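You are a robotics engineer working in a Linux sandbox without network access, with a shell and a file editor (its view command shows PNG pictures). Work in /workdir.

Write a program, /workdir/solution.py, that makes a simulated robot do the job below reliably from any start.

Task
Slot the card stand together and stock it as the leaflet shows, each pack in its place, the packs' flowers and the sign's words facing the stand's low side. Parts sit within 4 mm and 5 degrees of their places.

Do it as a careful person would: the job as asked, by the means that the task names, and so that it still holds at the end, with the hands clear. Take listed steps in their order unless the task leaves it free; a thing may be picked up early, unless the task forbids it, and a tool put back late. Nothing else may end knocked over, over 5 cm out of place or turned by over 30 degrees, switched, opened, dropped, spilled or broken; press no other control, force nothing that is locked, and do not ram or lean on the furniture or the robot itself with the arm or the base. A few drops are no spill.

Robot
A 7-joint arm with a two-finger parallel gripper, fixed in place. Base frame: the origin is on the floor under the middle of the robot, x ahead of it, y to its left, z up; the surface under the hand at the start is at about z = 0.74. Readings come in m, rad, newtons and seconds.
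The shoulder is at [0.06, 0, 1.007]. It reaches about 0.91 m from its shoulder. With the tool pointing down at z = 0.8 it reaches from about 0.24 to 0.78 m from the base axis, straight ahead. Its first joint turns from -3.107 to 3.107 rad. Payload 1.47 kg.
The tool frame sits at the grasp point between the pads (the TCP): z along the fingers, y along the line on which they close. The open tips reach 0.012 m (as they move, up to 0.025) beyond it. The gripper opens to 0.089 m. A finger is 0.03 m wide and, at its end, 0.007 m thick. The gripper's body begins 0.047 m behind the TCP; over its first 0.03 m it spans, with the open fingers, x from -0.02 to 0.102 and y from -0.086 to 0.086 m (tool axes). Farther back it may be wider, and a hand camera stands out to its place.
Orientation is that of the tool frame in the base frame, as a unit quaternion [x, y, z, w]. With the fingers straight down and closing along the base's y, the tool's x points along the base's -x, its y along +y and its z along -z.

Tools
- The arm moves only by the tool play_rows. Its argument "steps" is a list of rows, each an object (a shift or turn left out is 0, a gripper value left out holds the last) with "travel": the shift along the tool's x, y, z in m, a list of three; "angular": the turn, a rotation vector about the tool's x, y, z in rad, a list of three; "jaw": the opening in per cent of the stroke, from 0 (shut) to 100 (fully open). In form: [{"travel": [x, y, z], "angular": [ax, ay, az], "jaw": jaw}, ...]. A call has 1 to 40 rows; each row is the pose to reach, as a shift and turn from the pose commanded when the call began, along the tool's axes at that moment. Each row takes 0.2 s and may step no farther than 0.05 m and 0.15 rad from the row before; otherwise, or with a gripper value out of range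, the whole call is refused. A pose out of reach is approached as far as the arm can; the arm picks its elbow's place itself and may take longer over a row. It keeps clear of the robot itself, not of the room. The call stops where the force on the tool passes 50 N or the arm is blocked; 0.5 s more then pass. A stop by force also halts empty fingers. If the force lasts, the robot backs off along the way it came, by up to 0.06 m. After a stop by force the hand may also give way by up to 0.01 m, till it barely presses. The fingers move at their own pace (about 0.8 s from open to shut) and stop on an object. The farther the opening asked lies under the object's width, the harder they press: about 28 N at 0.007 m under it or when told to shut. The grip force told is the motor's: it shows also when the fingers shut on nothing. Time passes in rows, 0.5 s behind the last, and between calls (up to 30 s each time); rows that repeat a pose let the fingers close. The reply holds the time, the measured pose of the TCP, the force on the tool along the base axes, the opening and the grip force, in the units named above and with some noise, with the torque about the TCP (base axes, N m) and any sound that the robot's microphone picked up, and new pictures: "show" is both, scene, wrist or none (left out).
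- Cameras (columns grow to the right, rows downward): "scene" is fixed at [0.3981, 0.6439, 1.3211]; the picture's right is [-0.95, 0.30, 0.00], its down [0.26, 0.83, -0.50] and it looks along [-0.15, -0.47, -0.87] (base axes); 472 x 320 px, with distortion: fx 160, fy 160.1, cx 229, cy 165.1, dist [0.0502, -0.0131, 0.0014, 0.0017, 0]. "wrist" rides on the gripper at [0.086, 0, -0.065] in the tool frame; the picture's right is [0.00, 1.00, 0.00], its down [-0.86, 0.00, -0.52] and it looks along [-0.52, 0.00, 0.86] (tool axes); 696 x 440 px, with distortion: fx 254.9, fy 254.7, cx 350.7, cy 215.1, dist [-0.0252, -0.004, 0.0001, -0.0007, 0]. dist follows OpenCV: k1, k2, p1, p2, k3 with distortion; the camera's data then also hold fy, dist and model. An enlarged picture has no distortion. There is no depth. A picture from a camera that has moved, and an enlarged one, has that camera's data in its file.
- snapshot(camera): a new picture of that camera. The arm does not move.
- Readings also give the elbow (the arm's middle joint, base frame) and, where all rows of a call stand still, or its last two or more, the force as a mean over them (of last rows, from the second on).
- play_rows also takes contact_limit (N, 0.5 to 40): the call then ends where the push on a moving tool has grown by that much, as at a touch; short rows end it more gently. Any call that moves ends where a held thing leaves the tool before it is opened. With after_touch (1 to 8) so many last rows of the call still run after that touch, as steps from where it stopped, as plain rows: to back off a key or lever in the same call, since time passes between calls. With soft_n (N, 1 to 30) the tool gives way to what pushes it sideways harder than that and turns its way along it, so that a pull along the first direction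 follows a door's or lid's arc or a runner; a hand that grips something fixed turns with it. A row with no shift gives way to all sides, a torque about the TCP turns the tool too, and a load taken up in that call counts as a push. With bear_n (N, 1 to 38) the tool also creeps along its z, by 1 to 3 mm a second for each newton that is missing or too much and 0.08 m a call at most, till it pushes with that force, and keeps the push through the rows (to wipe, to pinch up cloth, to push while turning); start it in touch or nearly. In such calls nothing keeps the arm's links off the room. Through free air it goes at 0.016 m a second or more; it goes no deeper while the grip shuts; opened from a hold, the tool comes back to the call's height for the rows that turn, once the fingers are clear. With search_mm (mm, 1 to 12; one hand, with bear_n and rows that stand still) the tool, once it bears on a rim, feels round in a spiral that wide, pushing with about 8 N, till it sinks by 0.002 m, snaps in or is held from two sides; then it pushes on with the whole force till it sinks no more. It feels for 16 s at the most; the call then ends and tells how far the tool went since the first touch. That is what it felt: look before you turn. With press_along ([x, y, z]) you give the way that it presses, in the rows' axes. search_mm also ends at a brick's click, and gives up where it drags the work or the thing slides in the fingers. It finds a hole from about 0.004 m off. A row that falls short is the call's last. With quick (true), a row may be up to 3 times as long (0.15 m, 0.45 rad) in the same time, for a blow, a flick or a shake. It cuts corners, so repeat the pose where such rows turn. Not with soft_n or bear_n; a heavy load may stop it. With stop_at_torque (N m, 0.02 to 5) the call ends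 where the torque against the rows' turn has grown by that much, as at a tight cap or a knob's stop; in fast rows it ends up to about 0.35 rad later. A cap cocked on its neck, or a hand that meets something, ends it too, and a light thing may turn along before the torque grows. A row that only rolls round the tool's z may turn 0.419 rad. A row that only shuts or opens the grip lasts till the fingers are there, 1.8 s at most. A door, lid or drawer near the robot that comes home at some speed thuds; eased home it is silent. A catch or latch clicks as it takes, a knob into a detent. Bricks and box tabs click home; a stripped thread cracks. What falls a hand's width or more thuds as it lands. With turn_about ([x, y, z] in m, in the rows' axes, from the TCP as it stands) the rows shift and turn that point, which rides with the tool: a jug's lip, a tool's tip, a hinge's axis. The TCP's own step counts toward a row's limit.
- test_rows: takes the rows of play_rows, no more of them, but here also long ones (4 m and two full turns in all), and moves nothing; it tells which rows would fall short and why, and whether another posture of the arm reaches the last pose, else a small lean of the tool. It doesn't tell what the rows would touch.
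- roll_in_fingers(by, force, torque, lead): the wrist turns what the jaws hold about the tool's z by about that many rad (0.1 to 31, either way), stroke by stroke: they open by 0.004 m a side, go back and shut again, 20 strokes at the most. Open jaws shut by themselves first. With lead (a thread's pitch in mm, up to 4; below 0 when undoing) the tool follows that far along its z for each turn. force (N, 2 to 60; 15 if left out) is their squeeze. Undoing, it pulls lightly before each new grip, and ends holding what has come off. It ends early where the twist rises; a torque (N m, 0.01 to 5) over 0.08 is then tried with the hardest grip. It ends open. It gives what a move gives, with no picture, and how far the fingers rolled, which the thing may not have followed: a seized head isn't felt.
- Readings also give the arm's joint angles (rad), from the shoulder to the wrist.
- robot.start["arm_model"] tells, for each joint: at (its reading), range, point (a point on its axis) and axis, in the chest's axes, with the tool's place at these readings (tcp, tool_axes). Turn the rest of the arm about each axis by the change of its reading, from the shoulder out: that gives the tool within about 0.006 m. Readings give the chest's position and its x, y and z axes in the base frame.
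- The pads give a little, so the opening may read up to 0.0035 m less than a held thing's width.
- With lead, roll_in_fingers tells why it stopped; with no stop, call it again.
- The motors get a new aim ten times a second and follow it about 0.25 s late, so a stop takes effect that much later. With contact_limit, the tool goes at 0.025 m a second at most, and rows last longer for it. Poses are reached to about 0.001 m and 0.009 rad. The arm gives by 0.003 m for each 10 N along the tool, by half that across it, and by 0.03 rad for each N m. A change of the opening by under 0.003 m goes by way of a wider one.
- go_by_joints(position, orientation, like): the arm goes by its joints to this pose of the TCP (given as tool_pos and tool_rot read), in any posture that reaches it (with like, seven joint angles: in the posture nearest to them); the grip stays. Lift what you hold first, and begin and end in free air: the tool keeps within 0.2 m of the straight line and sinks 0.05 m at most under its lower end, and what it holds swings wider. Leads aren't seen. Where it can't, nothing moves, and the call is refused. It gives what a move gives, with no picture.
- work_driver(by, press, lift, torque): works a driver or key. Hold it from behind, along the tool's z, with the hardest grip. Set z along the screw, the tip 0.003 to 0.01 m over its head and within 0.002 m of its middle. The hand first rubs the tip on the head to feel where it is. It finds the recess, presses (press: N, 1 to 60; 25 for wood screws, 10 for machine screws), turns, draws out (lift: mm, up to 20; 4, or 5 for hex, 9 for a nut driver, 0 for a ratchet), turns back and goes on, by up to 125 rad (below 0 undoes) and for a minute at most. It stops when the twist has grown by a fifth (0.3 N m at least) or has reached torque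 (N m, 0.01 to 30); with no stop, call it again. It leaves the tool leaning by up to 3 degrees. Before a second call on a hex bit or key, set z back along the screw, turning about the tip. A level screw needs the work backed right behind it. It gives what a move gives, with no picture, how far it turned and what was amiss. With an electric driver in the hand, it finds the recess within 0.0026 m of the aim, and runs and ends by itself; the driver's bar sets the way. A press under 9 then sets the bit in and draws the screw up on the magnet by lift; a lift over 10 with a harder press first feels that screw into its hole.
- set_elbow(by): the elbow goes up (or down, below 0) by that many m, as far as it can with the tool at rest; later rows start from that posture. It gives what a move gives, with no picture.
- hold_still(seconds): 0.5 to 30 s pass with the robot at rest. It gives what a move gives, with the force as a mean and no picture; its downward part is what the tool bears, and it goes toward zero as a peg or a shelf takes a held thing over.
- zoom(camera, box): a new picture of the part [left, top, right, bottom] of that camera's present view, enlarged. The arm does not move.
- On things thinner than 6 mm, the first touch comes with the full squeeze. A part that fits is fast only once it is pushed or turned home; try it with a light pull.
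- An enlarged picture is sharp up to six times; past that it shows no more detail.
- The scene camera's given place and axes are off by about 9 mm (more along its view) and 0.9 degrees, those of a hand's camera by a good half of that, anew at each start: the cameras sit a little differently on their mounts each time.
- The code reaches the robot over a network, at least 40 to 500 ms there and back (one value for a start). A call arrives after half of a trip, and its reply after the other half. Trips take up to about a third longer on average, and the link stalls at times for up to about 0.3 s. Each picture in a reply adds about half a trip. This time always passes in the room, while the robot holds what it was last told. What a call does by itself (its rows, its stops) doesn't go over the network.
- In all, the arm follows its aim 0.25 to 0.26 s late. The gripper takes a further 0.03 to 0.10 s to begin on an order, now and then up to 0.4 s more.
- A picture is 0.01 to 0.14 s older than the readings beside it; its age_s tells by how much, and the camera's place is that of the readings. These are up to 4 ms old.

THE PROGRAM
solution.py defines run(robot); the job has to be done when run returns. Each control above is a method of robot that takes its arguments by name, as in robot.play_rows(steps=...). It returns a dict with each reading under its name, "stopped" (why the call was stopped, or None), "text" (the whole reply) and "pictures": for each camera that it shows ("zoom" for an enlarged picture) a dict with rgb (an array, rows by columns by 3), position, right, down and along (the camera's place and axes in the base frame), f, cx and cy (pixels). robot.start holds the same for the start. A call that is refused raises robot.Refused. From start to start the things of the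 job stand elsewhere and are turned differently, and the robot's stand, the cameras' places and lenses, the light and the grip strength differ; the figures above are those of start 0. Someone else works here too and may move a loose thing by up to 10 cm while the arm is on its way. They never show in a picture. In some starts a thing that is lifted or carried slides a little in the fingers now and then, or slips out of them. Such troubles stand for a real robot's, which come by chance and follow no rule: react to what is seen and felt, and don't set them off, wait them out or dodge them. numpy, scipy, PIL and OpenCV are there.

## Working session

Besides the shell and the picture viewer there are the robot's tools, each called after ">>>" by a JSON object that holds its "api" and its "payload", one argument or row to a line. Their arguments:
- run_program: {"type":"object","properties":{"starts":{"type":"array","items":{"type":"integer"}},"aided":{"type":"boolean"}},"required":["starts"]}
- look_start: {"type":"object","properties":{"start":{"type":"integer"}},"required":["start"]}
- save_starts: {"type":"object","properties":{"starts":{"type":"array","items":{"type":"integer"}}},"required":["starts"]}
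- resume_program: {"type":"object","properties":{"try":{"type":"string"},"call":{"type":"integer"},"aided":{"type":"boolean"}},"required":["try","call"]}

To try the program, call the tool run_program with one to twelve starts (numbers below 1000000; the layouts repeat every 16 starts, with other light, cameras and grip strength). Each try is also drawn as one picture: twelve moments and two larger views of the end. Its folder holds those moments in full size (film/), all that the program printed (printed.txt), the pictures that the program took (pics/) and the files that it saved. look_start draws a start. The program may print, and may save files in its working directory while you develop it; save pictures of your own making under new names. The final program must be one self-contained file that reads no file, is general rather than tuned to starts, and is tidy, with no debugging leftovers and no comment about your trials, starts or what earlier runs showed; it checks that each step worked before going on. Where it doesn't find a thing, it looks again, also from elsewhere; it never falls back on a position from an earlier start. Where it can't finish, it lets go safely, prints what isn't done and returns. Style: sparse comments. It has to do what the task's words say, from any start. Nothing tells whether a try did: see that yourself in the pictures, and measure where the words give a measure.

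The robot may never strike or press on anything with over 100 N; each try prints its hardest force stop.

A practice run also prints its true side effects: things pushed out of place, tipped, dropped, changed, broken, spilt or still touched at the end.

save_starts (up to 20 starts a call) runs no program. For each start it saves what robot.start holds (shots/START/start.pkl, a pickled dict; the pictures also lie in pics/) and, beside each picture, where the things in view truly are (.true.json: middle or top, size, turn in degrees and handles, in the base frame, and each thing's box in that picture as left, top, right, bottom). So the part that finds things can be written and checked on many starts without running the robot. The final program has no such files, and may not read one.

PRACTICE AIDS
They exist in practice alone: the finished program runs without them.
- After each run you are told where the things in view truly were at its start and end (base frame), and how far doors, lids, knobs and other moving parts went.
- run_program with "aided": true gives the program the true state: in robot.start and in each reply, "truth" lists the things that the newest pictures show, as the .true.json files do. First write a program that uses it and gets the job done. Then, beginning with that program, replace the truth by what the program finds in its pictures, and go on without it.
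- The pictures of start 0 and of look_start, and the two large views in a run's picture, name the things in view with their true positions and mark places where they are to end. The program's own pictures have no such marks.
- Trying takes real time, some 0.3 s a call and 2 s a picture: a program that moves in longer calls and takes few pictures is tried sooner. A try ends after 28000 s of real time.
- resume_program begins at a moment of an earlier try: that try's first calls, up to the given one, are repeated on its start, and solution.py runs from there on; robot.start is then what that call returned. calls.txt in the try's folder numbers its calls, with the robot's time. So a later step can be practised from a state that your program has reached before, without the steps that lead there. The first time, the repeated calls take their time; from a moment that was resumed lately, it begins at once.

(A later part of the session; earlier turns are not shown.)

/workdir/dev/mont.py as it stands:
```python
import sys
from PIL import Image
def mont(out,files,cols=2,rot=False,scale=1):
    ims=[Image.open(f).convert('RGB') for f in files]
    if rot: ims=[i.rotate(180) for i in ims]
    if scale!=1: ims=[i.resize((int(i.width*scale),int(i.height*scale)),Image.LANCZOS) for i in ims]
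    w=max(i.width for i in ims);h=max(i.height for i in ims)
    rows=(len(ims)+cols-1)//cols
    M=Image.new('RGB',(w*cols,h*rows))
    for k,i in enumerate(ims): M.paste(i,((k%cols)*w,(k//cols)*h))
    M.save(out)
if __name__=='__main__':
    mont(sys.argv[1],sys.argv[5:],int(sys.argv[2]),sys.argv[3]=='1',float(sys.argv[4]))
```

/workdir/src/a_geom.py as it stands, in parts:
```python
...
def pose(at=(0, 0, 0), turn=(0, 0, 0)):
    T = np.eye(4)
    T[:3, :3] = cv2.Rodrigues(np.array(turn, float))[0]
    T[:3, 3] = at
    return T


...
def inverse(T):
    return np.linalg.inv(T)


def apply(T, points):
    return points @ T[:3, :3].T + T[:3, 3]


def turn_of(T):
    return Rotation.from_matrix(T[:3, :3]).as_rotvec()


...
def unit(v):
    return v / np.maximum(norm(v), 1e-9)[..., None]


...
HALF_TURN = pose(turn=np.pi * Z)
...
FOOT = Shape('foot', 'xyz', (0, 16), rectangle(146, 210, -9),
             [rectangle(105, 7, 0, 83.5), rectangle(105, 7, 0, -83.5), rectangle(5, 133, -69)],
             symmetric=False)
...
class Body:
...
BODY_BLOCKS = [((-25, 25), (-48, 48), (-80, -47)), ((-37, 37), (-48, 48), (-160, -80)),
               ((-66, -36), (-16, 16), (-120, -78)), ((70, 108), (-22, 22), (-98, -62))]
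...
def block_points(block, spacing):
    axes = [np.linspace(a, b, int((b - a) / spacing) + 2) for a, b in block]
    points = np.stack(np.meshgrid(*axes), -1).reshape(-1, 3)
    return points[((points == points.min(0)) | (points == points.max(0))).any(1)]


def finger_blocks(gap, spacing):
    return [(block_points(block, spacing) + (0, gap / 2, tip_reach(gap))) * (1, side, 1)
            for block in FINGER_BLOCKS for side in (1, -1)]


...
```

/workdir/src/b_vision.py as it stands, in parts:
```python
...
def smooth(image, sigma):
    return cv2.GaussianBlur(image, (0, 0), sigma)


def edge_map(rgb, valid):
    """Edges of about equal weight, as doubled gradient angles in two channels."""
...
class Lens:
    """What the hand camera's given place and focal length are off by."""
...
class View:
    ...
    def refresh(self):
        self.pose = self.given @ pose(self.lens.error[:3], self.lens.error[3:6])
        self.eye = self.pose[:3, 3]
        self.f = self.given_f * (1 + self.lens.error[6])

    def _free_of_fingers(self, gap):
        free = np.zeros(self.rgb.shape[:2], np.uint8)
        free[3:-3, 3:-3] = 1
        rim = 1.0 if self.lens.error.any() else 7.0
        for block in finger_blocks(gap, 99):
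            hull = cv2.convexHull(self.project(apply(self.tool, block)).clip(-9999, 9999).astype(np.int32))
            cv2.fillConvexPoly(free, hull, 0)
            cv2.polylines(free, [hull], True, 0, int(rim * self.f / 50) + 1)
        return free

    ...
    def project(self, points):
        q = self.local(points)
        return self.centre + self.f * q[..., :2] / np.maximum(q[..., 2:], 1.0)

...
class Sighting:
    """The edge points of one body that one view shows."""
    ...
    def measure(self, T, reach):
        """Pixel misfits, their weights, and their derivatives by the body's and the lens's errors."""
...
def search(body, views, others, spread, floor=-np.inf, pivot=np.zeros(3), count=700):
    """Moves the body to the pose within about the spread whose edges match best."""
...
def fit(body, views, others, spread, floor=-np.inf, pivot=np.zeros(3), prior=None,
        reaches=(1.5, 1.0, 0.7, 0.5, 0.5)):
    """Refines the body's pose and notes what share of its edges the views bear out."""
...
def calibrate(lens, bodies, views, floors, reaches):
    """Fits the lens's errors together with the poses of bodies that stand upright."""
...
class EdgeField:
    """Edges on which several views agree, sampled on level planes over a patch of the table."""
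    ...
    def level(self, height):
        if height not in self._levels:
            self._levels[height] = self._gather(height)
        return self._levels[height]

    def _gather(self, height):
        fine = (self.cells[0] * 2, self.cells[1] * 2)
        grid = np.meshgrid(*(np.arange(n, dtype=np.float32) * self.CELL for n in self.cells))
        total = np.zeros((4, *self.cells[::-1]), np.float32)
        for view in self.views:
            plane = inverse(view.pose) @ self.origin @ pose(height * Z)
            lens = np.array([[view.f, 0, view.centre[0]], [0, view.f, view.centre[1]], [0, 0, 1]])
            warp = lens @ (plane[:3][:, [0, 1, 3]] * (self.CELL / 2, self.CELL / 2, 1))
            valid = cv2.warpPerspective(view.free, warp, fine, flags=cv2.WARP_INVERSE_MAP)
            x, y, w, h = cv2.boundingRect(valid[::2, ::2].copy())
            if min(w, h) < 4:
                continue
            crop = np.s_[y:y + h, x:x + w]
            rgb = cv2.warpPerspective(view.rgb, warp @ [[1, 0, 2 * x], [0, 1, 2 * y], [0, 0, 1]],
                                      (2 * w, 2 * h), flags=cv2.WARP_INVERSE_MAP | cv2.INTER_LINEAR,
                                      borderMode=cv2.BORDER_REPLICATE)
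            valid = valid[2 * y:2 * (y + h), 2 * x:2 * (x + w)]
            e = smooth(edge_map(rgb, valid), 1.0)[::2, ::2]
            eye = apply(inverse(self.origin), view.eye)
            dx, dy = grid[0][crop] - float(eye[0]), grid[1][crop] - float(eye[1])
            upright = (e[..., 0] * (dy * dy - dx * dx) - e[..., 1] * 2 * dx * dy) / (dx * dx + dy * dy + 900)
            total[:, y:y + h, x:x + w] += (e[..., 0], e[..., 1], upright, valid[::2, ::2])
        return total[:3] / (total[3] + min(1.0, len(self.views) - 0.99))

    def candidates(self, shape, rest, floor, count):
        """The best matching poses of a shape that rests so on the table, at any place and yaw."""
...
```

View /tmp/m.png

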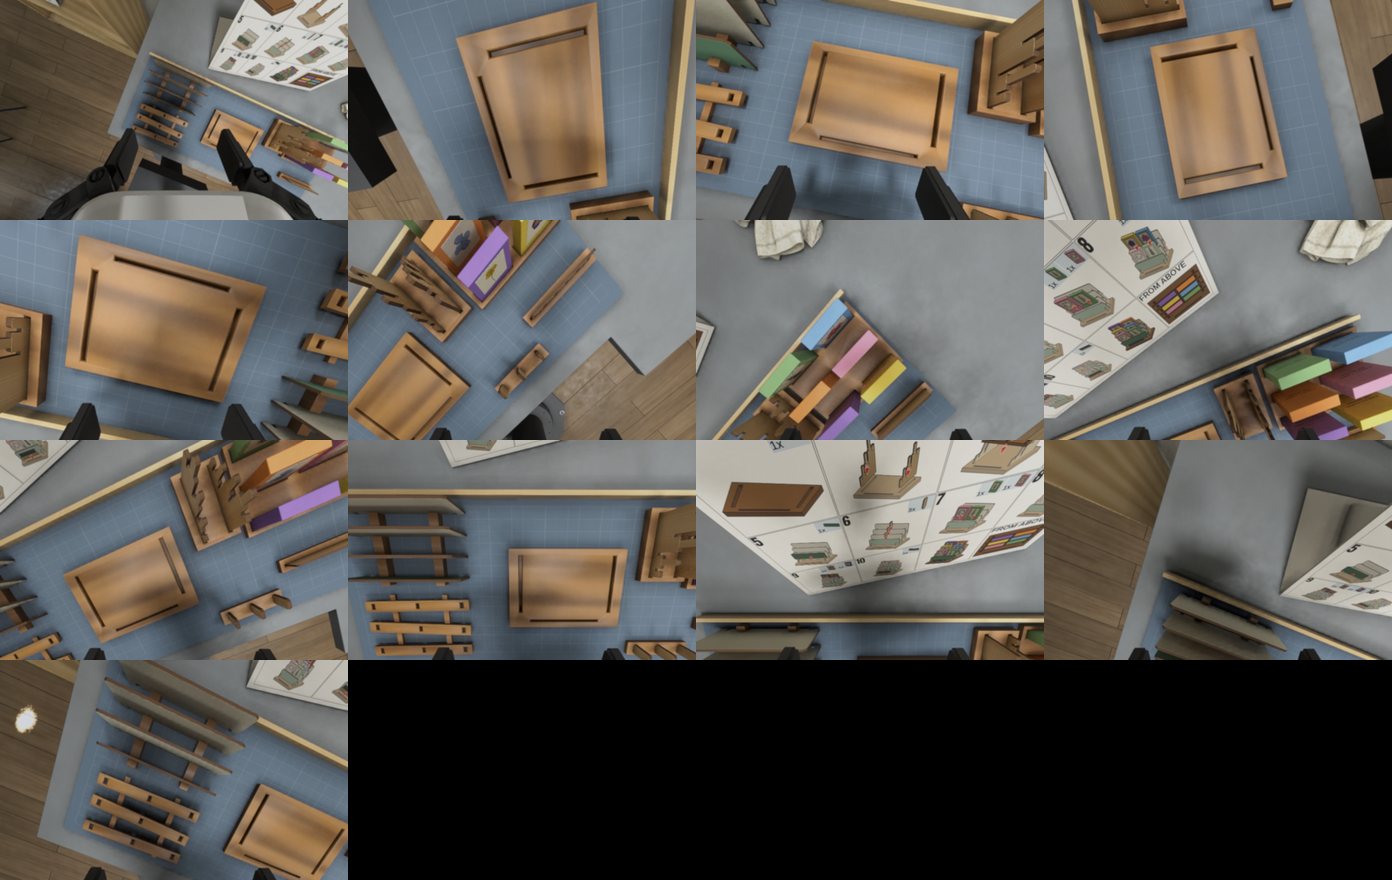

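```bash
cd /workdir && cat > dev/load.py <<'EOF'
import pickle,time,sys,numpy as np
np.set_printoptions(precision=2,suppress=True,linewidth=170)
for f in ('a_geom','b_vision','c_arm'):
    exec(open('/workdir/src/%s.py'%f).read())
def draw(view,bodies,others=None,floor=-1e9,scale=1):
    im=cv2.resize(view.rgb.astype(np.uint8),None,fx=scale,fy=scale,interpolation=cv2.INTER_CUBIC)
    for b in bodies:
        s=Sighting(b,view,others or bodies,floor)
        for p in view.project(apply(b.pose,s.points)):
            cv2.circle(im,tuple(np.rint(((p+.5)*scale-.5)*16).astype(int)),12,(255,0,0),-1,cv2.LINE_AA,4)
    return im
def save(name,ims,cols):
    h=max(i.shape[0] for i in ims);w=max(i.shape[1] for i in ims)
    out=np.zeros((h*((len(ims)+cols-1)//cols),w*cols,3),np.uint8)
    for k,i in enumerate(ims): out[k//cols*h:k//cols*h+i.shape[0],k%cols*w:k%cols*w+i.shape[1]]=i
    cv2.imwrite(name,out[...,::-1])
def show(T): return '%s %s'%(T[:3,3],np.degrees(turn_of(T)))
EOF
cat > /tmp/t1.py <<'EOF'
exec(open('/workdir/dev/load.py').read())
for s in (4,6,10):
    rec,truth,b=pickle.load(open('/workdir/runs/007_start%d/data.pkl'%s,'rb'))
    lens=Lens(); V=[View(p,g,lens) for n,p,g in rec]
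    t0=time.time()
    v=V[0]; c=v.eye+v.pose[:3,2]*(750-v.eye[2])/v.pose[2,2]
    c=np.array([*v.eye[:2],750])
    field=EdgeField([v],pose(c),(500,500))
    C=field.candidates(FOOT,np.eye(4),1,4)
    print(s,'t',time.time()-t0)
    for T in C:
        b=Body(FOOT,T); search(b,[v],[],(4,4,6,.01,.01,.03)); fit(b,[v],[],(9,9,9,.02,.02,.1),reaches=(4,3,2,2)); print('  ',show(T),'->',show(b.pose),round(b.support,2))
    b=Body(FOOT,C[0]); cal=V[1:5]
    for v in cal:
        bb=Body(FOOT,C[0]); search(bb,[v],[],(6,6,6,.01,.01,.03)); fit(bb,[v],[],(9,9,9,.02,.02,.1),reaches=(3,2,1,1,.7));print('   one',show(bb.pose),round(bb.support,2))
    t0=time.time()
    calibrate(lens,[b],cal,[-1e9],(8,8,6,4,3,2,1.5,1,1,.7,.5,.5))
    print(' cal',lens.error*[1,1,1,1e3,1e3,1e3,1e3],show(b.pose),time.time()-t0)
    for v in V:
        bb=Body(FOOT,b.pose); fit(bb,[v],[],(2,2,.01,.0001,.0001,.01),reaches=(1.5,1,.7,.5));print('   chk',show(inverse(b.pose)@bb.pose),round(bb.support,2))
    save('/tmp/c%d.png'%s,[draw(v,[b]) for v in cal],2)
EOF
python3 /tmp/t1.py
```

```text
4 t 3.263394594192505
   [465.  240.8 750. ] [ 0.   0.  43.1] -> [464.06 249.1  735.83] [ 0.15 -0.27 44.74] 0.71
   [455.  252.8 750. ] [ 0.    0.   41.83] -> [450.4  257.79 748.95] [-0.57 -0.5  44.61] 0.95
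   [429.  276.8 750. ] [ 0.    0.   45.63] -> [435.33 267.14 764.48] [-0.55 -0.54 44.62] 0.72
   [387.  106.8 750. ] [  -0.    -0.  -136.9] -> [386.94 109.6  746.01] [   0.42    0.99 -134.67] 0.36
   one [466.98 248.66 751.87] [ 0.56 -1.59 44.96] 0.7
   one [458.22 249.5  746.39] [-0.02  0.14 44.88] 0.72
   one [462.15 253.18 747.81] [-0.07 -0.33 44.82] 0.61
   one [462.61 253.71 747.68] [-0.04 -0.21 44.82] 0.62
 cal [ 0.18 -5.6   6.68 -7.    0.75 -9.04 -1.49] [468.53 247.03 742.3 ] [-0.52  0.86 45.32] 0.1275463104248047
   chk [-0.93 -0.14 -0.  ] [ 0.   -0.   -0.07] 0.17
   chk [ 0.1  -0.01  0.  ] [0.   0.   0.06] 0.7
   chk [-0.01  0.09 -0.  ] [-0.    0.   -0.01] 0.63
   chk [ 0.11 -0.43 -0.  ] [-0.   -0.    0.14] 0.44
   chk [-0.1  0.1 -0. ] [-0.   -0.   -0.19] 0.42
   chk [-1.37 -0.26  0.  ] [ 0.   -0.    0.07] 0.35
   chk [ 0.66 -0.6  -0.  ] [ 0.    0.   -0.02] 0.21
   chk [-0.33  0.61 -0.  ] [-0. -0.  0.] 0.12
   chk [-0.29 -0.83  0.  ] [ 0.   -0.   -0.34] 0.25
   chk [ 0.8 -0.4 -0. ] [ 0.   -0.   -0.35] 0.35
   chk [-0.07  0.43 -0.  ] [ 0.   -0.   -0.46] 0.39
   chk [-0.26 -1.4   0.  ] [ 0.   -0.   -0.41] 0.5
   chk [-0.47  0.07  0.  ] [ 0.   -0.   -0.58] 0.21
6 t 3.100738048553467
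   [394.3  49.  750. ] [  -0.    -0.  -133.1] -> [392.76  43.11 746.99] [  -2.2    -0.11 -135.4 ] 0.22
   [468.3 -17.  750. ] [  0.     0.   144.51] -> [465.59 -12.71 742.63] [  1.55   1.65 141.28] 0.29
   [430.3  87.  750. ] [  -0.     -0.   -134.37] -> [428.43  91.78 735.69] [  -0.71    1.   -135.11] 0.33
   [492.3 175.  750. ] [  0.     0.   -38.03] -> [501.61 180.57 763.61] [ -0.34   0.2  -38.09] 0.27
   one [379.6   56.83 744.22] [   1.06    0.85 -134.52] 0.28
   one [394.3  49.  750. ] [  -0.    -0.  -133.1] 0.0
   one [392.21  46.46 747.71] [  -0.57   -0.73 -135.07] 0.42
   one [386.9   47.62 741.86] [  -0.18   -1.33 -134.7 ] 0.45
 cal [ 1.55  2.91  0.58 -2.79  1.29  1.11  0.11] [397.73  28.38 735.68] [  -0.     -0.   -135.04] 0.016942977905273438
   chk [0.39 0.2  0.  ] [ 0.   -0.   -0.11] 0.14
   chk [-0.02 -0.08 -0.  ] [ 0.   -0.    0.01] 0.17
   chk [ 0. -0.  0.] [0. 0. 0.] 0.0
   chk [0.3 0.5 0. ] [-0.    0.   -0.09] 0.52
   chk [-0.1  -0.24 -0.  ] [ 0.   -0.   -0.01] 0.49
   chk [ 0.27  0.2  -0.  ] [-0.    0.    0.17] 0.08
   chk [ 0.22 -0.    0.  ] [ 0.    0.   -0.02] 0.07
   chk [-1.   -0.02 -0.  ] [-0.    0.    0.19] 0.46
   chk [-0.61 -0.34  0.  ] [ 0.   -0.   -0.17] 0.36
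   chk [-0.35 -0.04 -0.  ] [-0.    0.    0.11] 0.12
   chk [0.56 0.   0.  ] [-0.    0.    0.13] 0.19
   chk [ 0. -0.  0.] [0. 0. 0.] 0.0
   chk [ 0. -0.  0.] [0. 0. 0.] 0.0
10 t 2.96916127204895
   [468. -77. 750.] [  0.     0.   172.39] -> [455.04 -80.73 736.9 ] [ -0.14   3.99 178.16] 0.43
   [442. -81. 750.] [  -0.     -0.   -172.39] -> [451.21 -78.13 746.95] [   3.95    2.48 -177.66] 0.57
   [450. -73. 750.] [  -0.     -0.   -174.93] -> [453.26 -79.09 744.86] [  0.13  -1.37 179.61] 0.76
   [428. -77. 750.] [  -0.     -0.   -172.39] -> [435.42 -77.68 746.96] [   1.64    0.96 -177.89] 0.46
   one [457.69 -84.72 742.52] [ -2.23   0.67 179.19] 0.55
   one [458.41 -83.08 742.57] [ -3.34   0.76 178.93] 0.6
   one [450.61 -78.46 747.96] [  3.2    0.29 176.05] 0.33
   one [454.2  -77.43 743.83] [ -1.74   1.1  176.89] 0.29
 cal [-1.09  0.26 -0.24  2.37  2.09 -0.23  0.03] [464.39 -78.96 749.01] [  0.16  -0.61 174.11] 0.12260079383850098
   chk [0.46 0.47 0.  ] [-0.   0.  -0.1] 0.18
   chk [-0.02  0.08  0.  ] [ 0.   -0.    0.01] 0.16
   chk [-0.    0.05 -0.  ] [-0.   -0.   -0.06] 0.14
   chk [ 0.2  -0.01  0.  ] [-0.   -0.    0.15] 0.2
   chk [ 0.2  -0.04 -0.  ] [-0.    0.    0.15] 0.16
   chk [ 0.07  0.22 -0.  ] [-0.   -0.   -0.05] 0.13
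   chk [ 0. -0.  0.] [0. 0. 0.] 0.0
   chk [ 0.01 -0.04 -0.  ] [0.   0.   0.09] 0.18
   chk [ 0.12 -0.    0.  ] [ 0.   -0.   -0.05] 0.08
   chk [ 0.22  0.25 -0.  ] [-0.   -0.    0.08] 0.14
   chk [-0.05  0.   -0.  ] [-0.   -0.    0.02] 0.07
   chk [ 0. -0.  0.] [0. 0. 0.] 0.0
   chk [-0.13 -0.23 -0.  ] [ 0.   -0.   -0.06] 0.19
```

```bash
cd /workdir && python3 dev/mont.py /tmp/m.png 2 0 1 runs/007_start{4,6,10}/pics/003_zoom.png runs/007_start6/pics/000_scene.png
```

```text
Traceback (most recent call last):
  File "/workdir/dev/mont.py", line 13, in <module>
    mont(sys.argv[1],sys.argv[5:],int(sys.argv[2]),sys.argv[3]=='1',float(sys.argv[4]))
    ~~~~^^^^^^^^^^^^^^^^^^^^^^^^^^^^^^^^^^^^^^^^^^^^^^^^^^^^^^^^^^^^^^^^^^^^^^^^^^^^^^^
  File "/workdir/dev/mont.py", line 4, in mont
    ims=[Image.open(f).convert('RGB') for f in files]
         ~~~~~~~~~~^^^
FileNotFoundError: [Errno 2] No such file or directory: 'runs/007_start10/pics/003_zoom.png'
```

View /tmp/m.png

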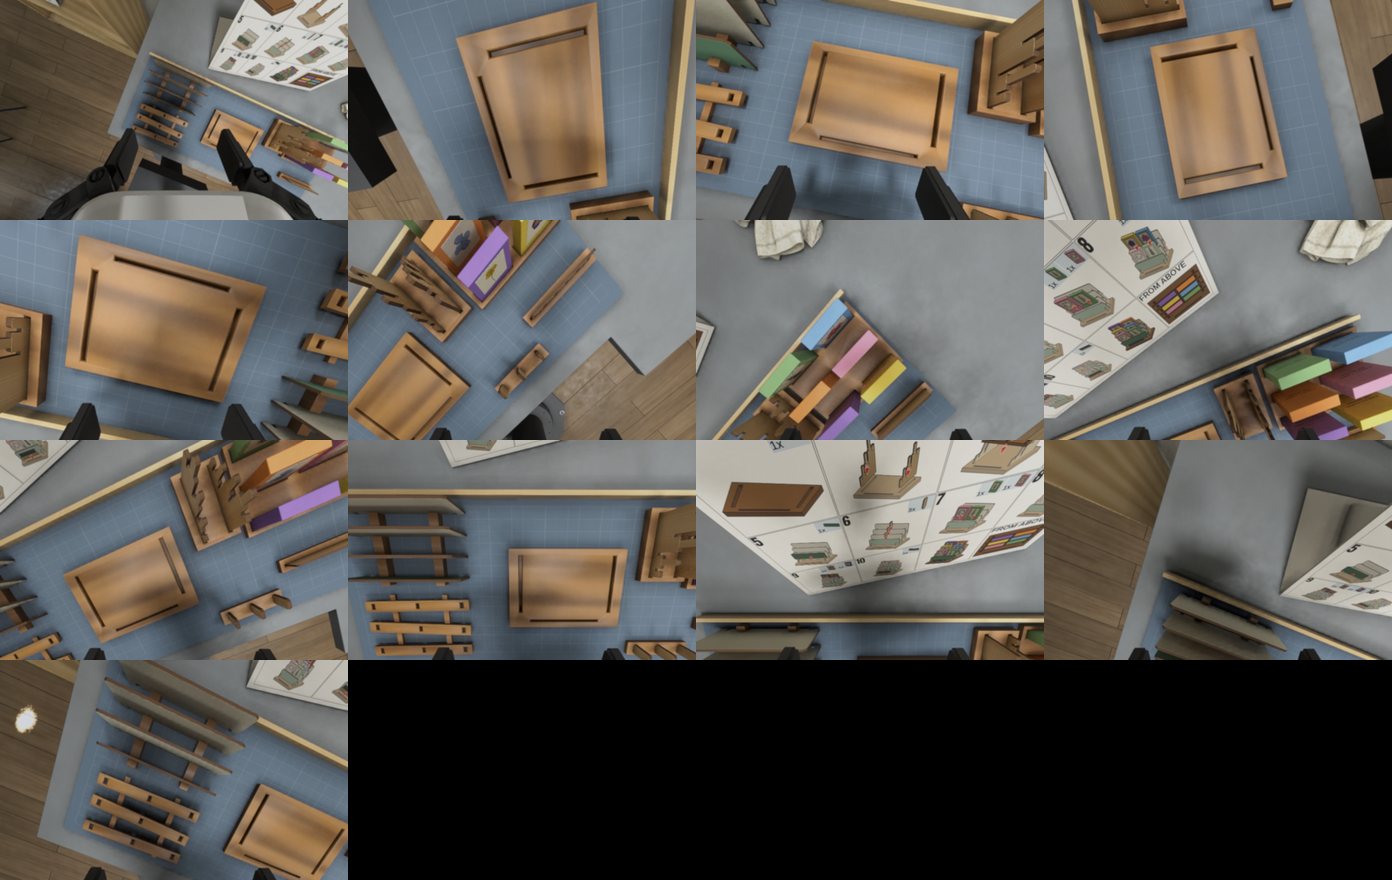

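```bash
cd /workdir && python3 dev/mont.py /tmp/m.png 2 0 0.8 $(for s in 4 6 10; do ls runs/007_start$s/pics/*zoom.png | head -1; done) runs/007_start6/pics/000_scene.png
```

```text
(no output)
```

View /tmp/m.png

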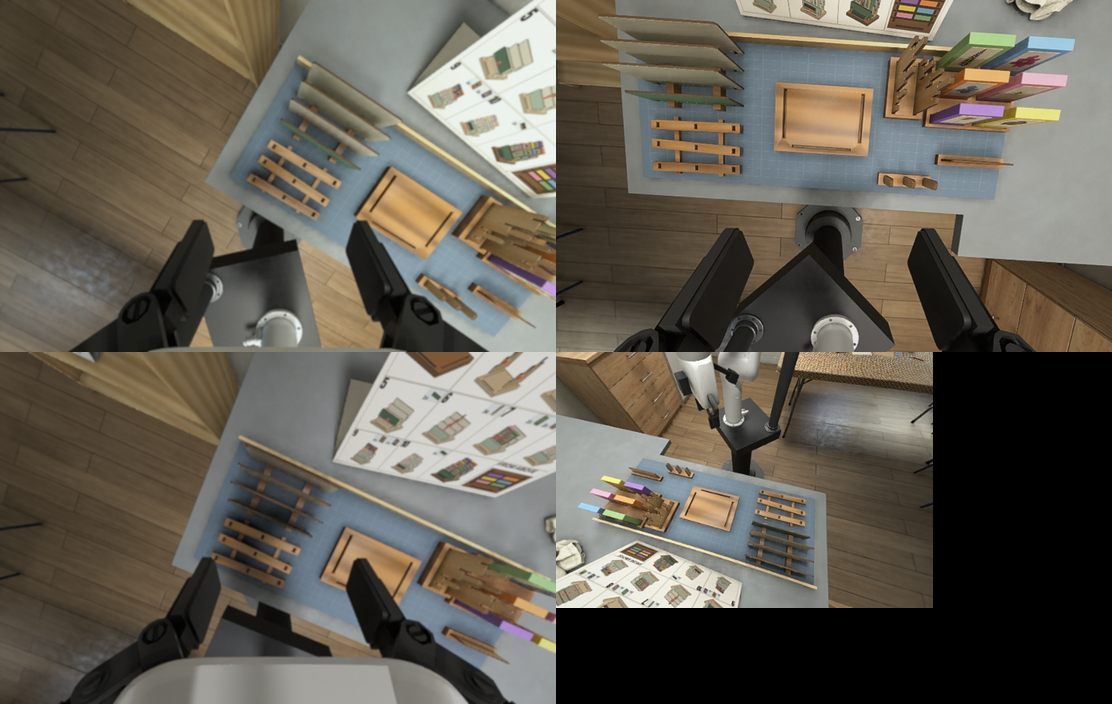

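```bash
cd /workdir && cat > /tmp/t2.py <<'EOF'
exec(open('/workdir/dev/load.py').read())
import json
ims=[]
for s in (4,6,10):
    rec,truth,b=pickle.load(open('/workdir/runs/007_start%d/data.pkl'%s,'rb'))
    print(open('/workdir/runs/007_start%d/pics/000_wrist.json'%s).read())
    lens=Lens(); V=[View(p,g,lens) for n,p,g in rec]
    v=V[0]; print(v.f,v.centre,v.size,v.eye)
    c=np.array([*v.eye[:2],750])
    field=EdgeField([v],pose(c),(500,500))
    L=field.level(16.0)
    ims.append(np.dstack([(np.hypot(L[0],L[1])*200).clip(0,255)]*3).astype(np.uint8))
    ims.append((v.rgb*(0.4+0.6*v.free[...,None])).astype(np.uint8))
save('/tmp/m.png',ims,2)
EOF
python3 /tmp/t2.py
```

```text
{"position": [0.0713, 0.4075, 1.1603], "right": [0.0007, 1.0, -0.0004], "down": [0.8559, -0.0004, 0.5173], "along": [0.5173, -0.0006, -0.8559], "f": 254.9, "cx": 350.7, "cy": 215.1, "fy": 254.7, "dist": [-0.0252, -0.004, 0.0001, -0.0007, 0], "model": "radial", "age_s": 0.036}
218.8 [349.  213.9] [696 441] [ 173.   472.8 1174.7]
{"position": [0.1947, 0.2518, 1.0865], "right": [-0.0003, 1.0, 0.0008], "down": [0.8558, -0.0001, 0.5173], "along": [0.5173, 0.0009, -0.8558], "f": 254.9, "cx": 350.7, "cy": 215.1, "fy": 254.7, "dist": [-0.0252, -0.004, 0.0001, -0.0007, 0], "model": "radial", "age_s": 0.026}
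218.8 [349.  213.9] [696 441] [ 380.3  365.  1174.8]
{"position": [0.2712, 0.1288, 1.1636], "right": [-0.0003, 1.0, 0.0001], "down": [0.8557, 0.0002, 0.5173], "along": [0.5173, 0.0003, -0.8557], "f": 254.9, "cx": 350.7, "cy": 215.1, "fy": 254.7, "dist": [-0.0252, -0.004, 0.0001, -0.0007, 0], "model": "radial", "age_s": 0.05}
218.8 [349.  213.9] [696 441] [ 506.   193.  1175.8]
```

View /tmp/m.png

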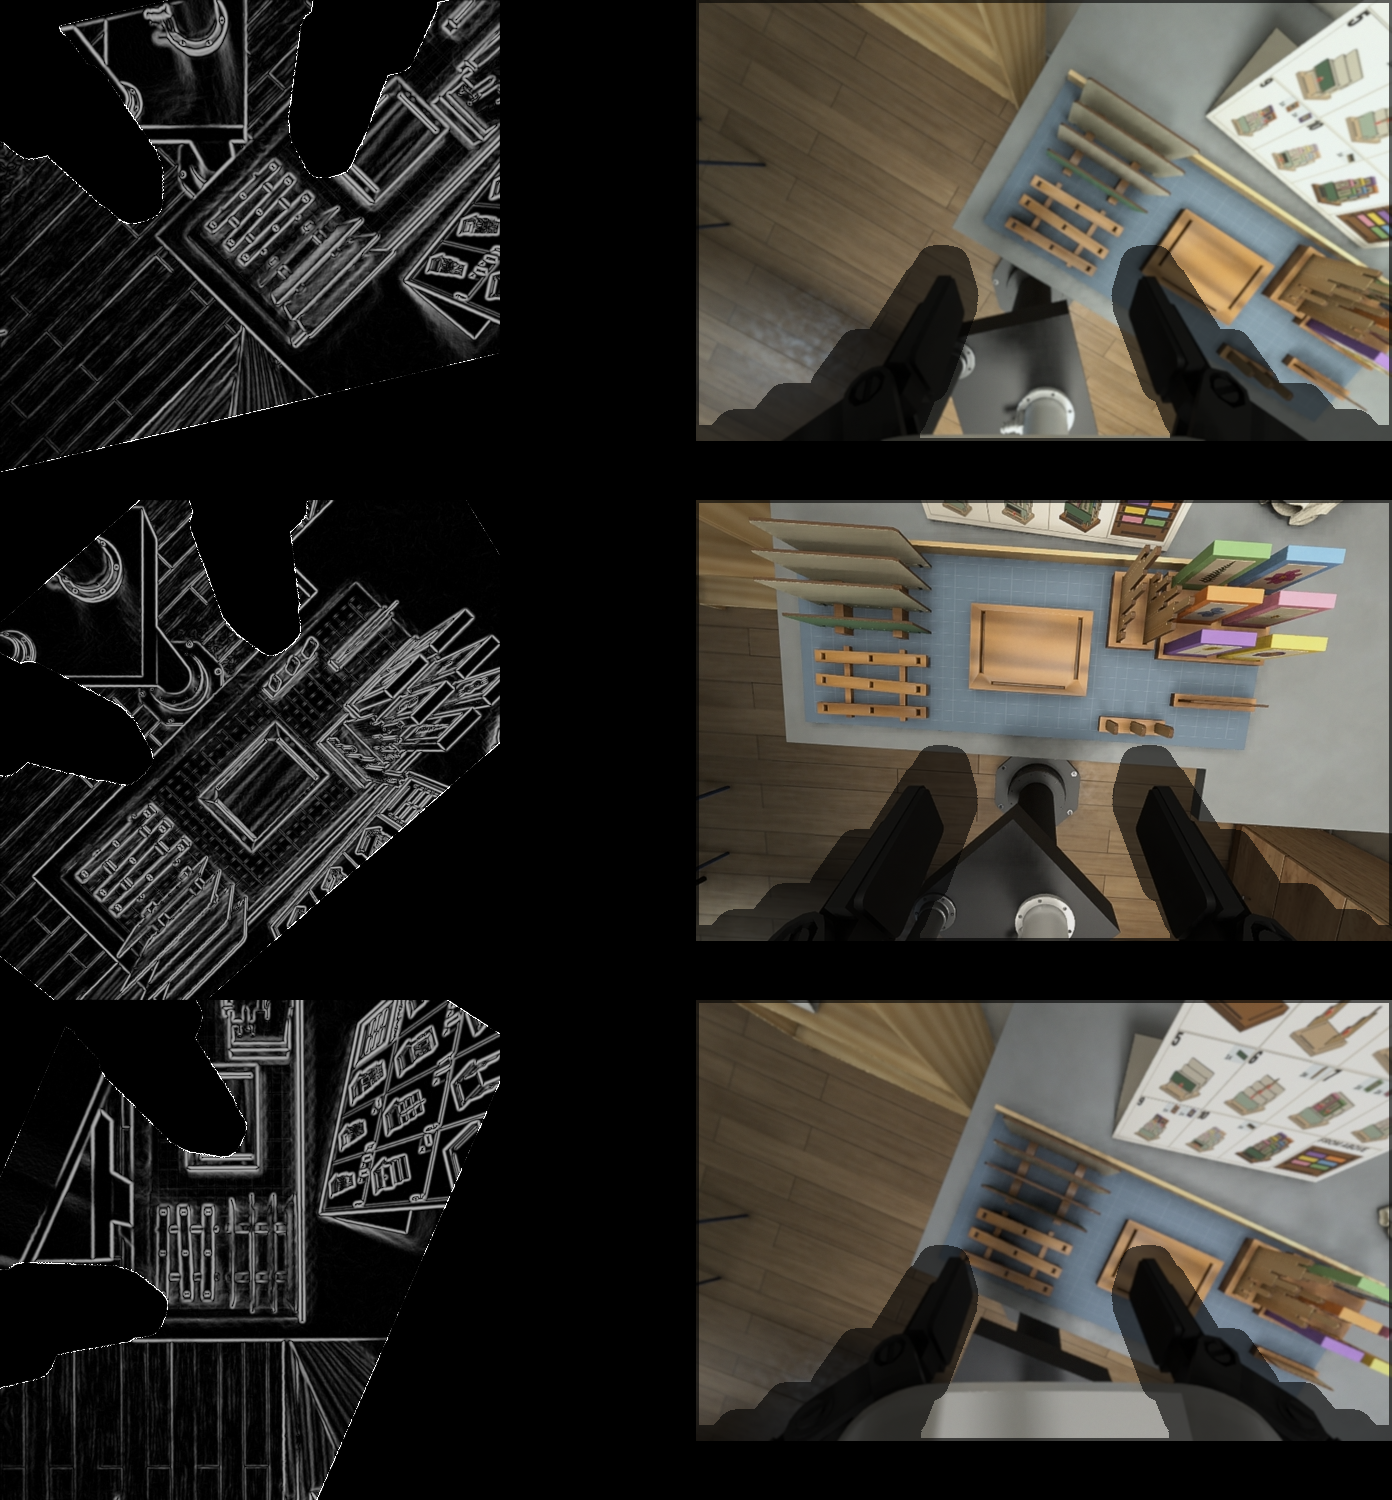

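```bash
cd /workdir && python3 - <<'EOF'
p='src/b_vision.py';t=open(p).read()
t=t.replace("e = smooth(edge_map(rgb, valid), 1.0)[::2, ::2]\n","e = (smooth(edge_map(rgb, valid), 1.0) * valid[..., None])[::2, ::2]\n")
t=t.replace("return total[:3] / (total[3] + min(1.0, len(self.views) - 0.99))","return total[:3] / (total[3] + 1)")
t=t.replace("for block in finger_blocks(gap, 99):","for block in finger_blocks(gap, 99) + [block_points(BODY_BLOCKS[0], 99)]:")
open(p,'w').write(t)
EOF
cat > /tmp/t1.py <<'EOF'
exec(open('/workdir/dev/load.py').read())
for s in (4,6,10):
    rec,truth,b=pickle.load(open('/workdir/runs/007_start%d/data.pkl'%s,'rb'))
    lens=Lens(); V=[View(p,g,lens) for n,p,g in rec]
    t0=time.time()
    v=V[0]
    c=np.array([*v.eye[:2],750])
    field=EdgeField([v],pose(c),(500,500))
    C=field.candidates(FOOT,np.eye(4),1,4)
    print(s,'t',time.time()-t0)
    B=[]
    for T in C:
      for flip in (np.eye(4),pose(FOOT.middle*(2,2,0))@HALF_TURN):
        b=Body(FOOT,T@flip); search(b,[v],[],(6,6,6,.01,.01,.05)); fit(b,[v],[],(9,9,9,.02,.02,.1),reaches=(4,3,2,2)); print('  ',show(T),'->',show(b.pose),round(b.support,2)); B.append(b)
    b=max(B,key=lambda b:b.support); cal=V[1:5]
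    for v in cal:
        bb=Body(FOOT,b.pose); search(bb,[v],[],(8,8,8,.01,.01,.02)); fit(bb,[v],[],(9,9,9,.02,.02,.1),reaches=(3,2,1,1,.7));print('   one',show(bb.pose),round(bb.support,2))
    t0=time.time()
    calibrate(lens,[b],cal,[-1e9],(8,8,6,4,3,2,1.5,1,1,.7,.5,.5))
    print(' cal',lens.error*[1,1,1,1e3,1e3,1e3,1e3],show(b.pose),time.time()-t0)
    for v in V:
        bb=Body(FOOT,b.pose); fit(bb,[v],[],(2,2,.01,.0001,.0001,.01),reaches=(1.5,1,.7,.5));print('   chk',show(inverse(b.pose)@bb.pose),round(bb.support,2))
    save('/tmp/c%d.png'%s,[draw(v,[b]) for v in cal],2)
EOF
python3 /tmp/t1.py
```

```text
4 t 2.9182121753692627
   [449.  256.8 750. ] [ 0.    0.   45.63] -> [450.05 257.96 749.44] [-0.45 -0.48 44.65] 0.95
   [449.  256.8 750. ] [ 0.    0.   45.63] -> [449.82 252.08 744.59] [   2.06   -1.03 -134.1 ] 0.66
   [525.  288.8 750. ] [  -0.     -0.   -135.63] -> [520.26 290.99 754.12] [  -0.19   -0.87 -136.11] 0.39
   [525.  288.8 750. ] [  -0.     -0.   -135.63] -> [525.56 297.95 755.48] [-0.26 -0.39 44.71] 0.41
   [471.  278.8 750. ] [ 0.   0.  43.1] -> [457.66 264.88 748.89] [-0.68 -0.28 44.35] 0.8
   [471.  278.8 750. ] [ 0.   0.  43.1] -> [450.93 251.52 742.97] [   0.97   -1.98 -135.18] 0.61
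   [505.  264.8 750. ] [  0.     0.   134.37] -> [500.61 270.83 759.11] [  0.73  -1.41 130.56] 0.23
   [505.  264.8 750. ] [  0.     0.   134.37] -> [507.09 268.5  757.71] [  0.06  -0.66 -45.36] 0.35
   one [455.21 260.59 751.4 ] [ 0.09 -0.4  44.95] 0.97
   one [446.13 262.15 745.76] [-0.09 -0.28 44.79] 0.97
   one [444.76 270.67 747.52] [-0.29  0.07 44.83] 0.97
   one [445.14 271.29 747.52] [-0.25  0.11 44.83] 0.96
 cal [ 2.01 -1.16 15.98  3.37 -6.45  5.91 -2.64] [458.55 256.91 736.63] [ 0.05  0.05 44.51] 0.1405181884765625
   chk [-1.8  -0.17  0.  ] [-0.  -0.   0.3] 0.64
   chk [-0.    0.01  0.  ] [ 0.   -0.   -0.01] 0.97
   chk [ 0.   -0.31 -0.  ] [0.   0.   0.04] 0.43
   chk [ 0.01 -0.09 -0.  ] [ 0.    0.   -0.09] 0.48
   chk [ 0.72  0.1  -0.  ] [ 0.    0.   -0.02] 0.5
   chk [-0.57  0.87  0.  ] [0.   0.   0.47] 0.37
   chk [0.2  0.37 0.  ] [-0.   -0.    0.08] 0.29
   chk [0.13 0.05 0.  ] [ 0.   -0.    0.43] 0.22
   chk [ 1.59  0.22 -0.  ] [-0.    0.    0.42] 0.45
   chk [ 1.31 -1.29  0.  ] [ 0.   -0.    0.29] 0.34
   chk [-1.36 -0.15  0.  ] [ 0.   -0.    0.05] 0.3
   chk [-1.45  0.84  0.  ] [ 0.    0.   -0.13] 0.28
   chk [-0.99  1.97 -0.  ] [-0.   -0.    0.36] 0.66
6 t 3.010960578918457
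   [418.3 443.  750. ] [ 0.    0.   44.37] -> [411.79 441.19 765.84] [-0.05 -0.05 44.99] 0.97
   [418.3 443.  750. ] [ 0.    0.   44.37] -> [399.04 428.45 765.8 ] [   0.17   -0.05 -135.01] 0.9
   [404.3 431.  750. ] [  -0.     -0.   -135.63] -> [410.34 439.62 765.47] [  -0.54    0.41 -135.03] 0.63
   [404.3 431.  750. ] [  -0.     -0.   -135.63] -> [411.81 441.18 765.8 ] [ 0.04 -0.01 45.01] 0.97
   [430.3 431.  750. ] [ 0.    0.   45.63] -> [415.27 442.   756.88] [-0.48 -1.6  44.67] 0.67
   [430.3 431.  750. ] [ 0.    0.   45.63] -> [409.17 431.44 739.07] [   0.95    0.51 -134.94] 0.75
   [386.3 449.  750. ] [  -0.     -0.   -135.63] -> [399.75 439.73 742.69] [  -1.42    0.85 -134.63] 0.65
   [386.3 449.  750. ] [  -0.     -0.   -135.63] -> [411.91 448.67 750.87] [-0.5  -0.06 44.8 ] 0.56
   one [414.12 442.18 766.34] [ 0.02 -0.24 45.03] 0.95
   one [407.65 436.25 762.89] [-0.03 -0.24 44.91] 0.96
   one [409.92 447.82 764.03] [-0.36 -0.04 44.91] 0.96
   one [410.14 448.13 764.18] [-0.33 -0.08 44.92] 0.96
 cal [ 2.91 -6.96 14.91 -3.41 -2.14 -4.15 -3.69] [416.1  443.22 751.04] [ 0.01 -0.13 45.2 ] 0.13709330558776855
   chk [ 0.76 -1.09  0.  ] [-0.   -0.   -0.22] 0.59
   chk [ 0.06 -0.01 -0.  ] [-0.    0.   -0.02] 0.96
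   chk [-0.03  0.03  0.  ] [ 0.   -0.    0.02] 0.97
   chk [-0.13 -0.08 -0.  ] [ 0.    0.   -0.03] 0.96
   chk [ 0.09  0.06 -0.  ] [-0.    0.   -0.02] 0.96
   chk [ 0.04 -0.08  0.  ] [ 0.    0.   -0.18] 0.47
   chk [0.31 0.87 0.  ] [-0.    0.   -0.28] 0.38
   chk [ 0.51 -0.4  -0.  ] [-0.    0.   -0.12] 0.46
   chk [0.09 0.69 0.  ] [-0.    0.   -0.11] 0.66
   chk [0.24 0.47 0.  ] [-0.    0.   -0.15] 0.62
   chk [-1.25  0.35  0.  ] [-0.   -0.   -0.35] 0.39
   chk [-1.18  1.25  0.  ] [ 0.   -0.    0.07] 0.83
   chk [ 0.55  0.39 -0.  ] [ 0.   -0.   -0.19] 0.51
10 t 2.977482557296753
   [456. -73. 750.] [ 0.    0.   -1.27] -> [457.02 -81.37 741.13] [ 0.15 -0.02 -0.34] 0.97
   [456. -73. 750.] [ 0.    0.   -1.27] -> [438.97 -81.23 741.28] [  0.35  -0.24 179.61] 0.91
   [438. -77. 750.] [  -0.   -0. -180.] -> [439.03 -81.2  741.22] [ -0.07  -0.3  179.66] 0.91
   [438. -77. 750.] [  -0.   -0. -180.] -> [456.91 -81.42 741.12] [ 0.11  0.45 -0.42] 0.97
   [ 528. -103.  750.] [  -0.   -0. -180.] -> [ 529.53 -106.62  745.21] [  0.07   1.4  179.3 ] 0.51
   [ 528. -103.  750.] [  -0.   -0. -180.] -> [ 546.51 -104.21  748.98] [-0.22  0.07 -0.56] 0.53
   [ 526. -297.  750.] [  -0.   -0. -180.] -> [ 527.29 -312.58  747.12] [ -0.14  -2.33 179.82] 0.62
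   [ 526. -297.  750.] [  -0.   -0. -180.] -> [ 537.44 -301.66  744.39] [ 0.4   0.38 -0.34] 0.56
   one [460.11 -84.76 742.38] [ 0.11 -0.04 -0.48] 0.96
   one [460.26 -83.2  741.77] [ 0.55 -0.21 -0.28] 0.97
   one [455.11 -81.57 741.96] [-0.42 -0.45 -0.32] 0.95
   one [459.17 -77.28 742.19] [-0.04 -0.08 -0.44] 0.93
 cal [-4.   -0.07 -9.52 -3.12  6.04 -8.2  -1.04] [458.   -80.52 751.47] [-0.01 -0.11  0.11] 0.13382816314697266
   chk [-1.27 -2.89  0.  ] [-0.   -0.   -0.49] 0.53
   chk [-0.   -0.01 -0.  ] [-0. -0. -0.] 0.96
   chk [ 0.01  0.   -0.  ] [ 0.    0.   -0.01] 0.97
   chk [-0.    0.03  0.  ] [-0.   -0.    0.01] 0.95
   chk [-0.02 -0.    0.  ] [ 0.   -0.    0.02] 0.93
   chk [-1.17  1.02  0.  ] [-0.    0.   -0.45] 0.42
   chk [-0.  0.  0.] [-0. -0. -0.] 0.0
   chk [ 1.48  0.41 -0.  ] [ 0.    0.   -0.03] 0.21
   chk [ 0.69 -1.32 -0.  ] [-0.    0.   -0.44] 0.49
   chk [ 0.55 -0.02  0.  ] [-0.   -0.    0.14] 0.47
   chk [ 0.   -0.07 -0.  ] [-0.    0.   -0.01] 0.22
   chk [-0.  0.  0.] [-0. -0. -0.] 0.0
   chk [0.3  1.36 0.  ] [-0.   -0.   -0.41] 0.56
```

```bash
cd /workdir && cat > /tmp/t3.py <<'EOF'
exec(open('/workdir/dev/load.py').read())
from scipy.optimize import least_squares
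for s,T0 in ((4,pose((452,260,750),Z*.785)),(6,pose((412,441,765),Z*.785)),(10,pose((457,-81,741)))):
    rec,truth,b=pickle.load(open('/workdir/runs/007_start%d/data.pkl'%s,'rb'))
    lens=Lens(); V=[View(p,g,lens) for n,p,g in rec]
    D=[]
    for i,v in enumerate(V):
        b=Body(FOOT,T0); search(b,[v],[],(8,8,8,.01,.01,.02)); fit(b,[v],[],(19,19,19,.04,.04,.1),reaches=(3,2,1,1,.7,.5))
        if b.support>.8:
            S=Sighting(b,v,[],-1e9); 
            if len(S.points)<300: continue
            mis,w,sl,h=S.measure(b.pose,.7)
            px=v.project(apply(b.pose,S.points)); n=unit(v.project(apply(b.pose,S.points+S.tangents))-px)[:,::-1]*(1,-1)
            D.append((i,v,S.points,px+n*mis[:,None],n,np.sqrt(w),b))
    for extra in (0,1):
        def res(x,per=False):
            lens.error=x[:7]; T=T0@pose(x[7:10],x[10:13]); out=[]
            for i,v,P,px,n,w,b in D:
                v.refresh(); p=v.project(apply(T,P))
                if extra: p=p+x[13:15]*v.f+(p-v.centre)*(0,x[15])
                out.append(((p-px)*n).sum(1)*w)
            if per: return out
            return np.concatenate(out+[x[13:]*1e-3])
        r=least_squares(res,np.zeros(16),x_scale='jac'); x=r.x
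        sd=np.sqrt(np.diag(np.linalg.inv(r.jac.T@r.jac)))
        k=[1,1,1,1e3,1e3,1e3,1e3]
        print(s,'lens',x[:7]*k,'sd',sd[:7]*k,'extra',x[13:]*1e3,'foot',show(T0@pose(x[7:10],x[10:13])),'cost',r.cost)
        print('  rms',[(d[0],round(float(np.sqrt(np.mean(o**2))),2)) for d,o in zip(D,res(x,True))])
        if not extra:
          for i,v,P,px,n,w,b in D:
            F=T0@pose(x[7:10],x[10:13]); bb=Body(FOOT,F); fit(bb,[v],[],(2,2,2,.0001,.0001,.01),reaches=(1.5,1,.7,.5));print('   chk',i,show(inverse(F)@bb.pose),round(bb.support,2))
EOF
python3 /tmp/t3.py
```

```text
4 lens [ 0.09 -7.43 -3.75 -1.86 -4.72 -2.56  1.81] sd [0.13 0.22 0.28 0.73 0.38 0.28 1.11] extra [0. 0. 0.] foot [449.93 266.28 751.19] [ 0.08 -0.12 45.  ] cost 43.01991646756458
  rms [(1, 0.14), (2, 0.18), (3, 0.16), (4, 0.18), (5, 0.2), (8, 0.21), (9, 0.16)]
   chk 1 [-0.06  0.01  0.06] [-0.    0.   -0.04] 0.97
   chk 2 [ 0.06 -0.08 -0.09] [0.   0.   0.01] 0.97
   chk 3 [-0.12 -0.02 -0.  ] [-0.    0.   -0.01] 0.97
   chk 4 [ 0.12  0.09 -0.09] [-0.    0.   -0.01] 0.96
   chk 5 [-0.13 -0.31  0.32] [-0.    0.    0.06] 0.94
   chk 8 [-0.01  0.2   0.22] [-0.    0.    0.02] 0.96
   chk 9 [ 0.06 -0.11 -0.1 ] [ 0.   -0.   -0.02] 0.97
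4 lens [ 0.08 -7.28 -4.04 -2.54 -4.41 -2.77  2.19] sd [0.19 0.23 0.32 1.15 0.58 0.32 1.17] extra [0.25 1.42 1.1 ] foot [449.94 266.27 751.18] [ 0.08 -0.07 45.01] cost 36.96478912024969
  rms [(1, 0.12), (2, 0.16), (3, 0.16), (4, 0.17), (5, 0.17), (8, 0.21), (9, 0.16)]
6 lens [ 3.09 -6.27 14.81 -0.21 -3.8   0.76  0.12] sd [0.1  0.14 0.24 0.48 0.31 0.22 0.82] extra [0. 0. 0.] foot [416.33 443.19 750.69] [ 0.18 -0.1  44.94] cost 111.5439813070127
  rms [(0, 0.2), (1, 0.26), (2, 0.24), (3, 0.26), (4, 0.26), (7, 0.3), (8, 0.22), (9, 0.25), (10, 0.32)]
   chk 0 [ 0.05  0.43 -0.26] [ 0.   -0.   -0.02] 0.97
   chk 1 [ 0.03  0.1  -0.34] [-0.    0.   -0.04] 0.95
   chk 2 [-0.12  0.16  0.14] [-0.   -0.    0.01] 0.96
   chk 3 [ 0.   -0.26 -0.39] [-0.    0.   -0.04] 0.96
   chk 4 [ 0.21 -0.1  -0.33] [-0.    0.   -0.03] 0.96
   chk 7 [-0.38  0.1   0.08] [-0.    0.    0.04] 0.95
   chk 8 [ 0.12  0.17 -0.03] [-0.    0.    0.01] 0.98
   chk 9 [ 0.03 -0.27 -0.02] [ 0.   -0.    0.04] 0.97
   chk 10 [-0.09 -0.49 -0.03] [-0.    0.   -0.03] 0.97
6 lens [ 3.29 -5.99 14.78 -2.25 -2.38  0.82  0.09] sd [0.17 0.16 0.28 0.7  0.55 0.26 0.92] extra [2.24 3.36 0.04] foot [416.41 443.18 750.51] [ 0.11 -0.09 44.94] cost 102.67057458133593
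  rms [(0, 0.24), (1, 0.25), (2, 0.27), (3, 0.23), (4, 0.21), (7, 0.26), (8, 0.21), (9, 0.22), (10, 0.3)]
10 lens [-4.07  0.   -9.78 -2.81  6.13 -7.21  0.36] sd [0.1  0.12 0.21 0.39 0.28 0.27 0.66] extra [0. 0. 0.] foot [457.98 -80.51 751.43] [-0.01 -0.07  0.05] cost 33.02398483245976
  rms [(1, 0.14), (2, 0.11), (3, 0.13), (4, 0.18), (5, 0.16), (8, 0.13), (9, 0.16), (12, 0.18)]
   chk 1 [ 0.04 -0.03 -0.16] [-0. -0.  0.] 0.96
   chk 2 [ 0.02 -0.01 -0.07] [ 0. -0. -0.] 0.96
   chk 3 [-0.03  0.01 -0.02] [-0. -0.  0.] 0.95
   chk 4 [ 0.02 -0.02  0.13] [ 0.   -0.    0.01] 0.93
   chk 5 [-0.13 -0.24  0.29] [ 0.  0. -0.] 0.97
   chk 8 [ 0.01 -0.02  0.17] [-0.    0.    0.01] 0.95
   chk 9 [-0.    0.17  0.43] [ 0.  0. -0.] 0.97
   chk 12 [0.04 0.37 0.42] [-0.    0.    0.01] 0.96
10 lens [-4.09 -0.08 -9.6  -0.86  6.08 -7.2  -0.38] sd [0.13 0.13 0.25 1.   0.44 0.27 0.78] extra [-0.14 -2.18  1.7 ] foot [457.99 -80.51 751.44] [-0.01 -0.07  0.05] cost 27.004026629761427
  rms [(1, 0.13), (2, 0.12), (3, 0.11), (4, 0.16), (5, 0.13), (8, 0.12), (9, 0.14), (12, 0.16)]
```

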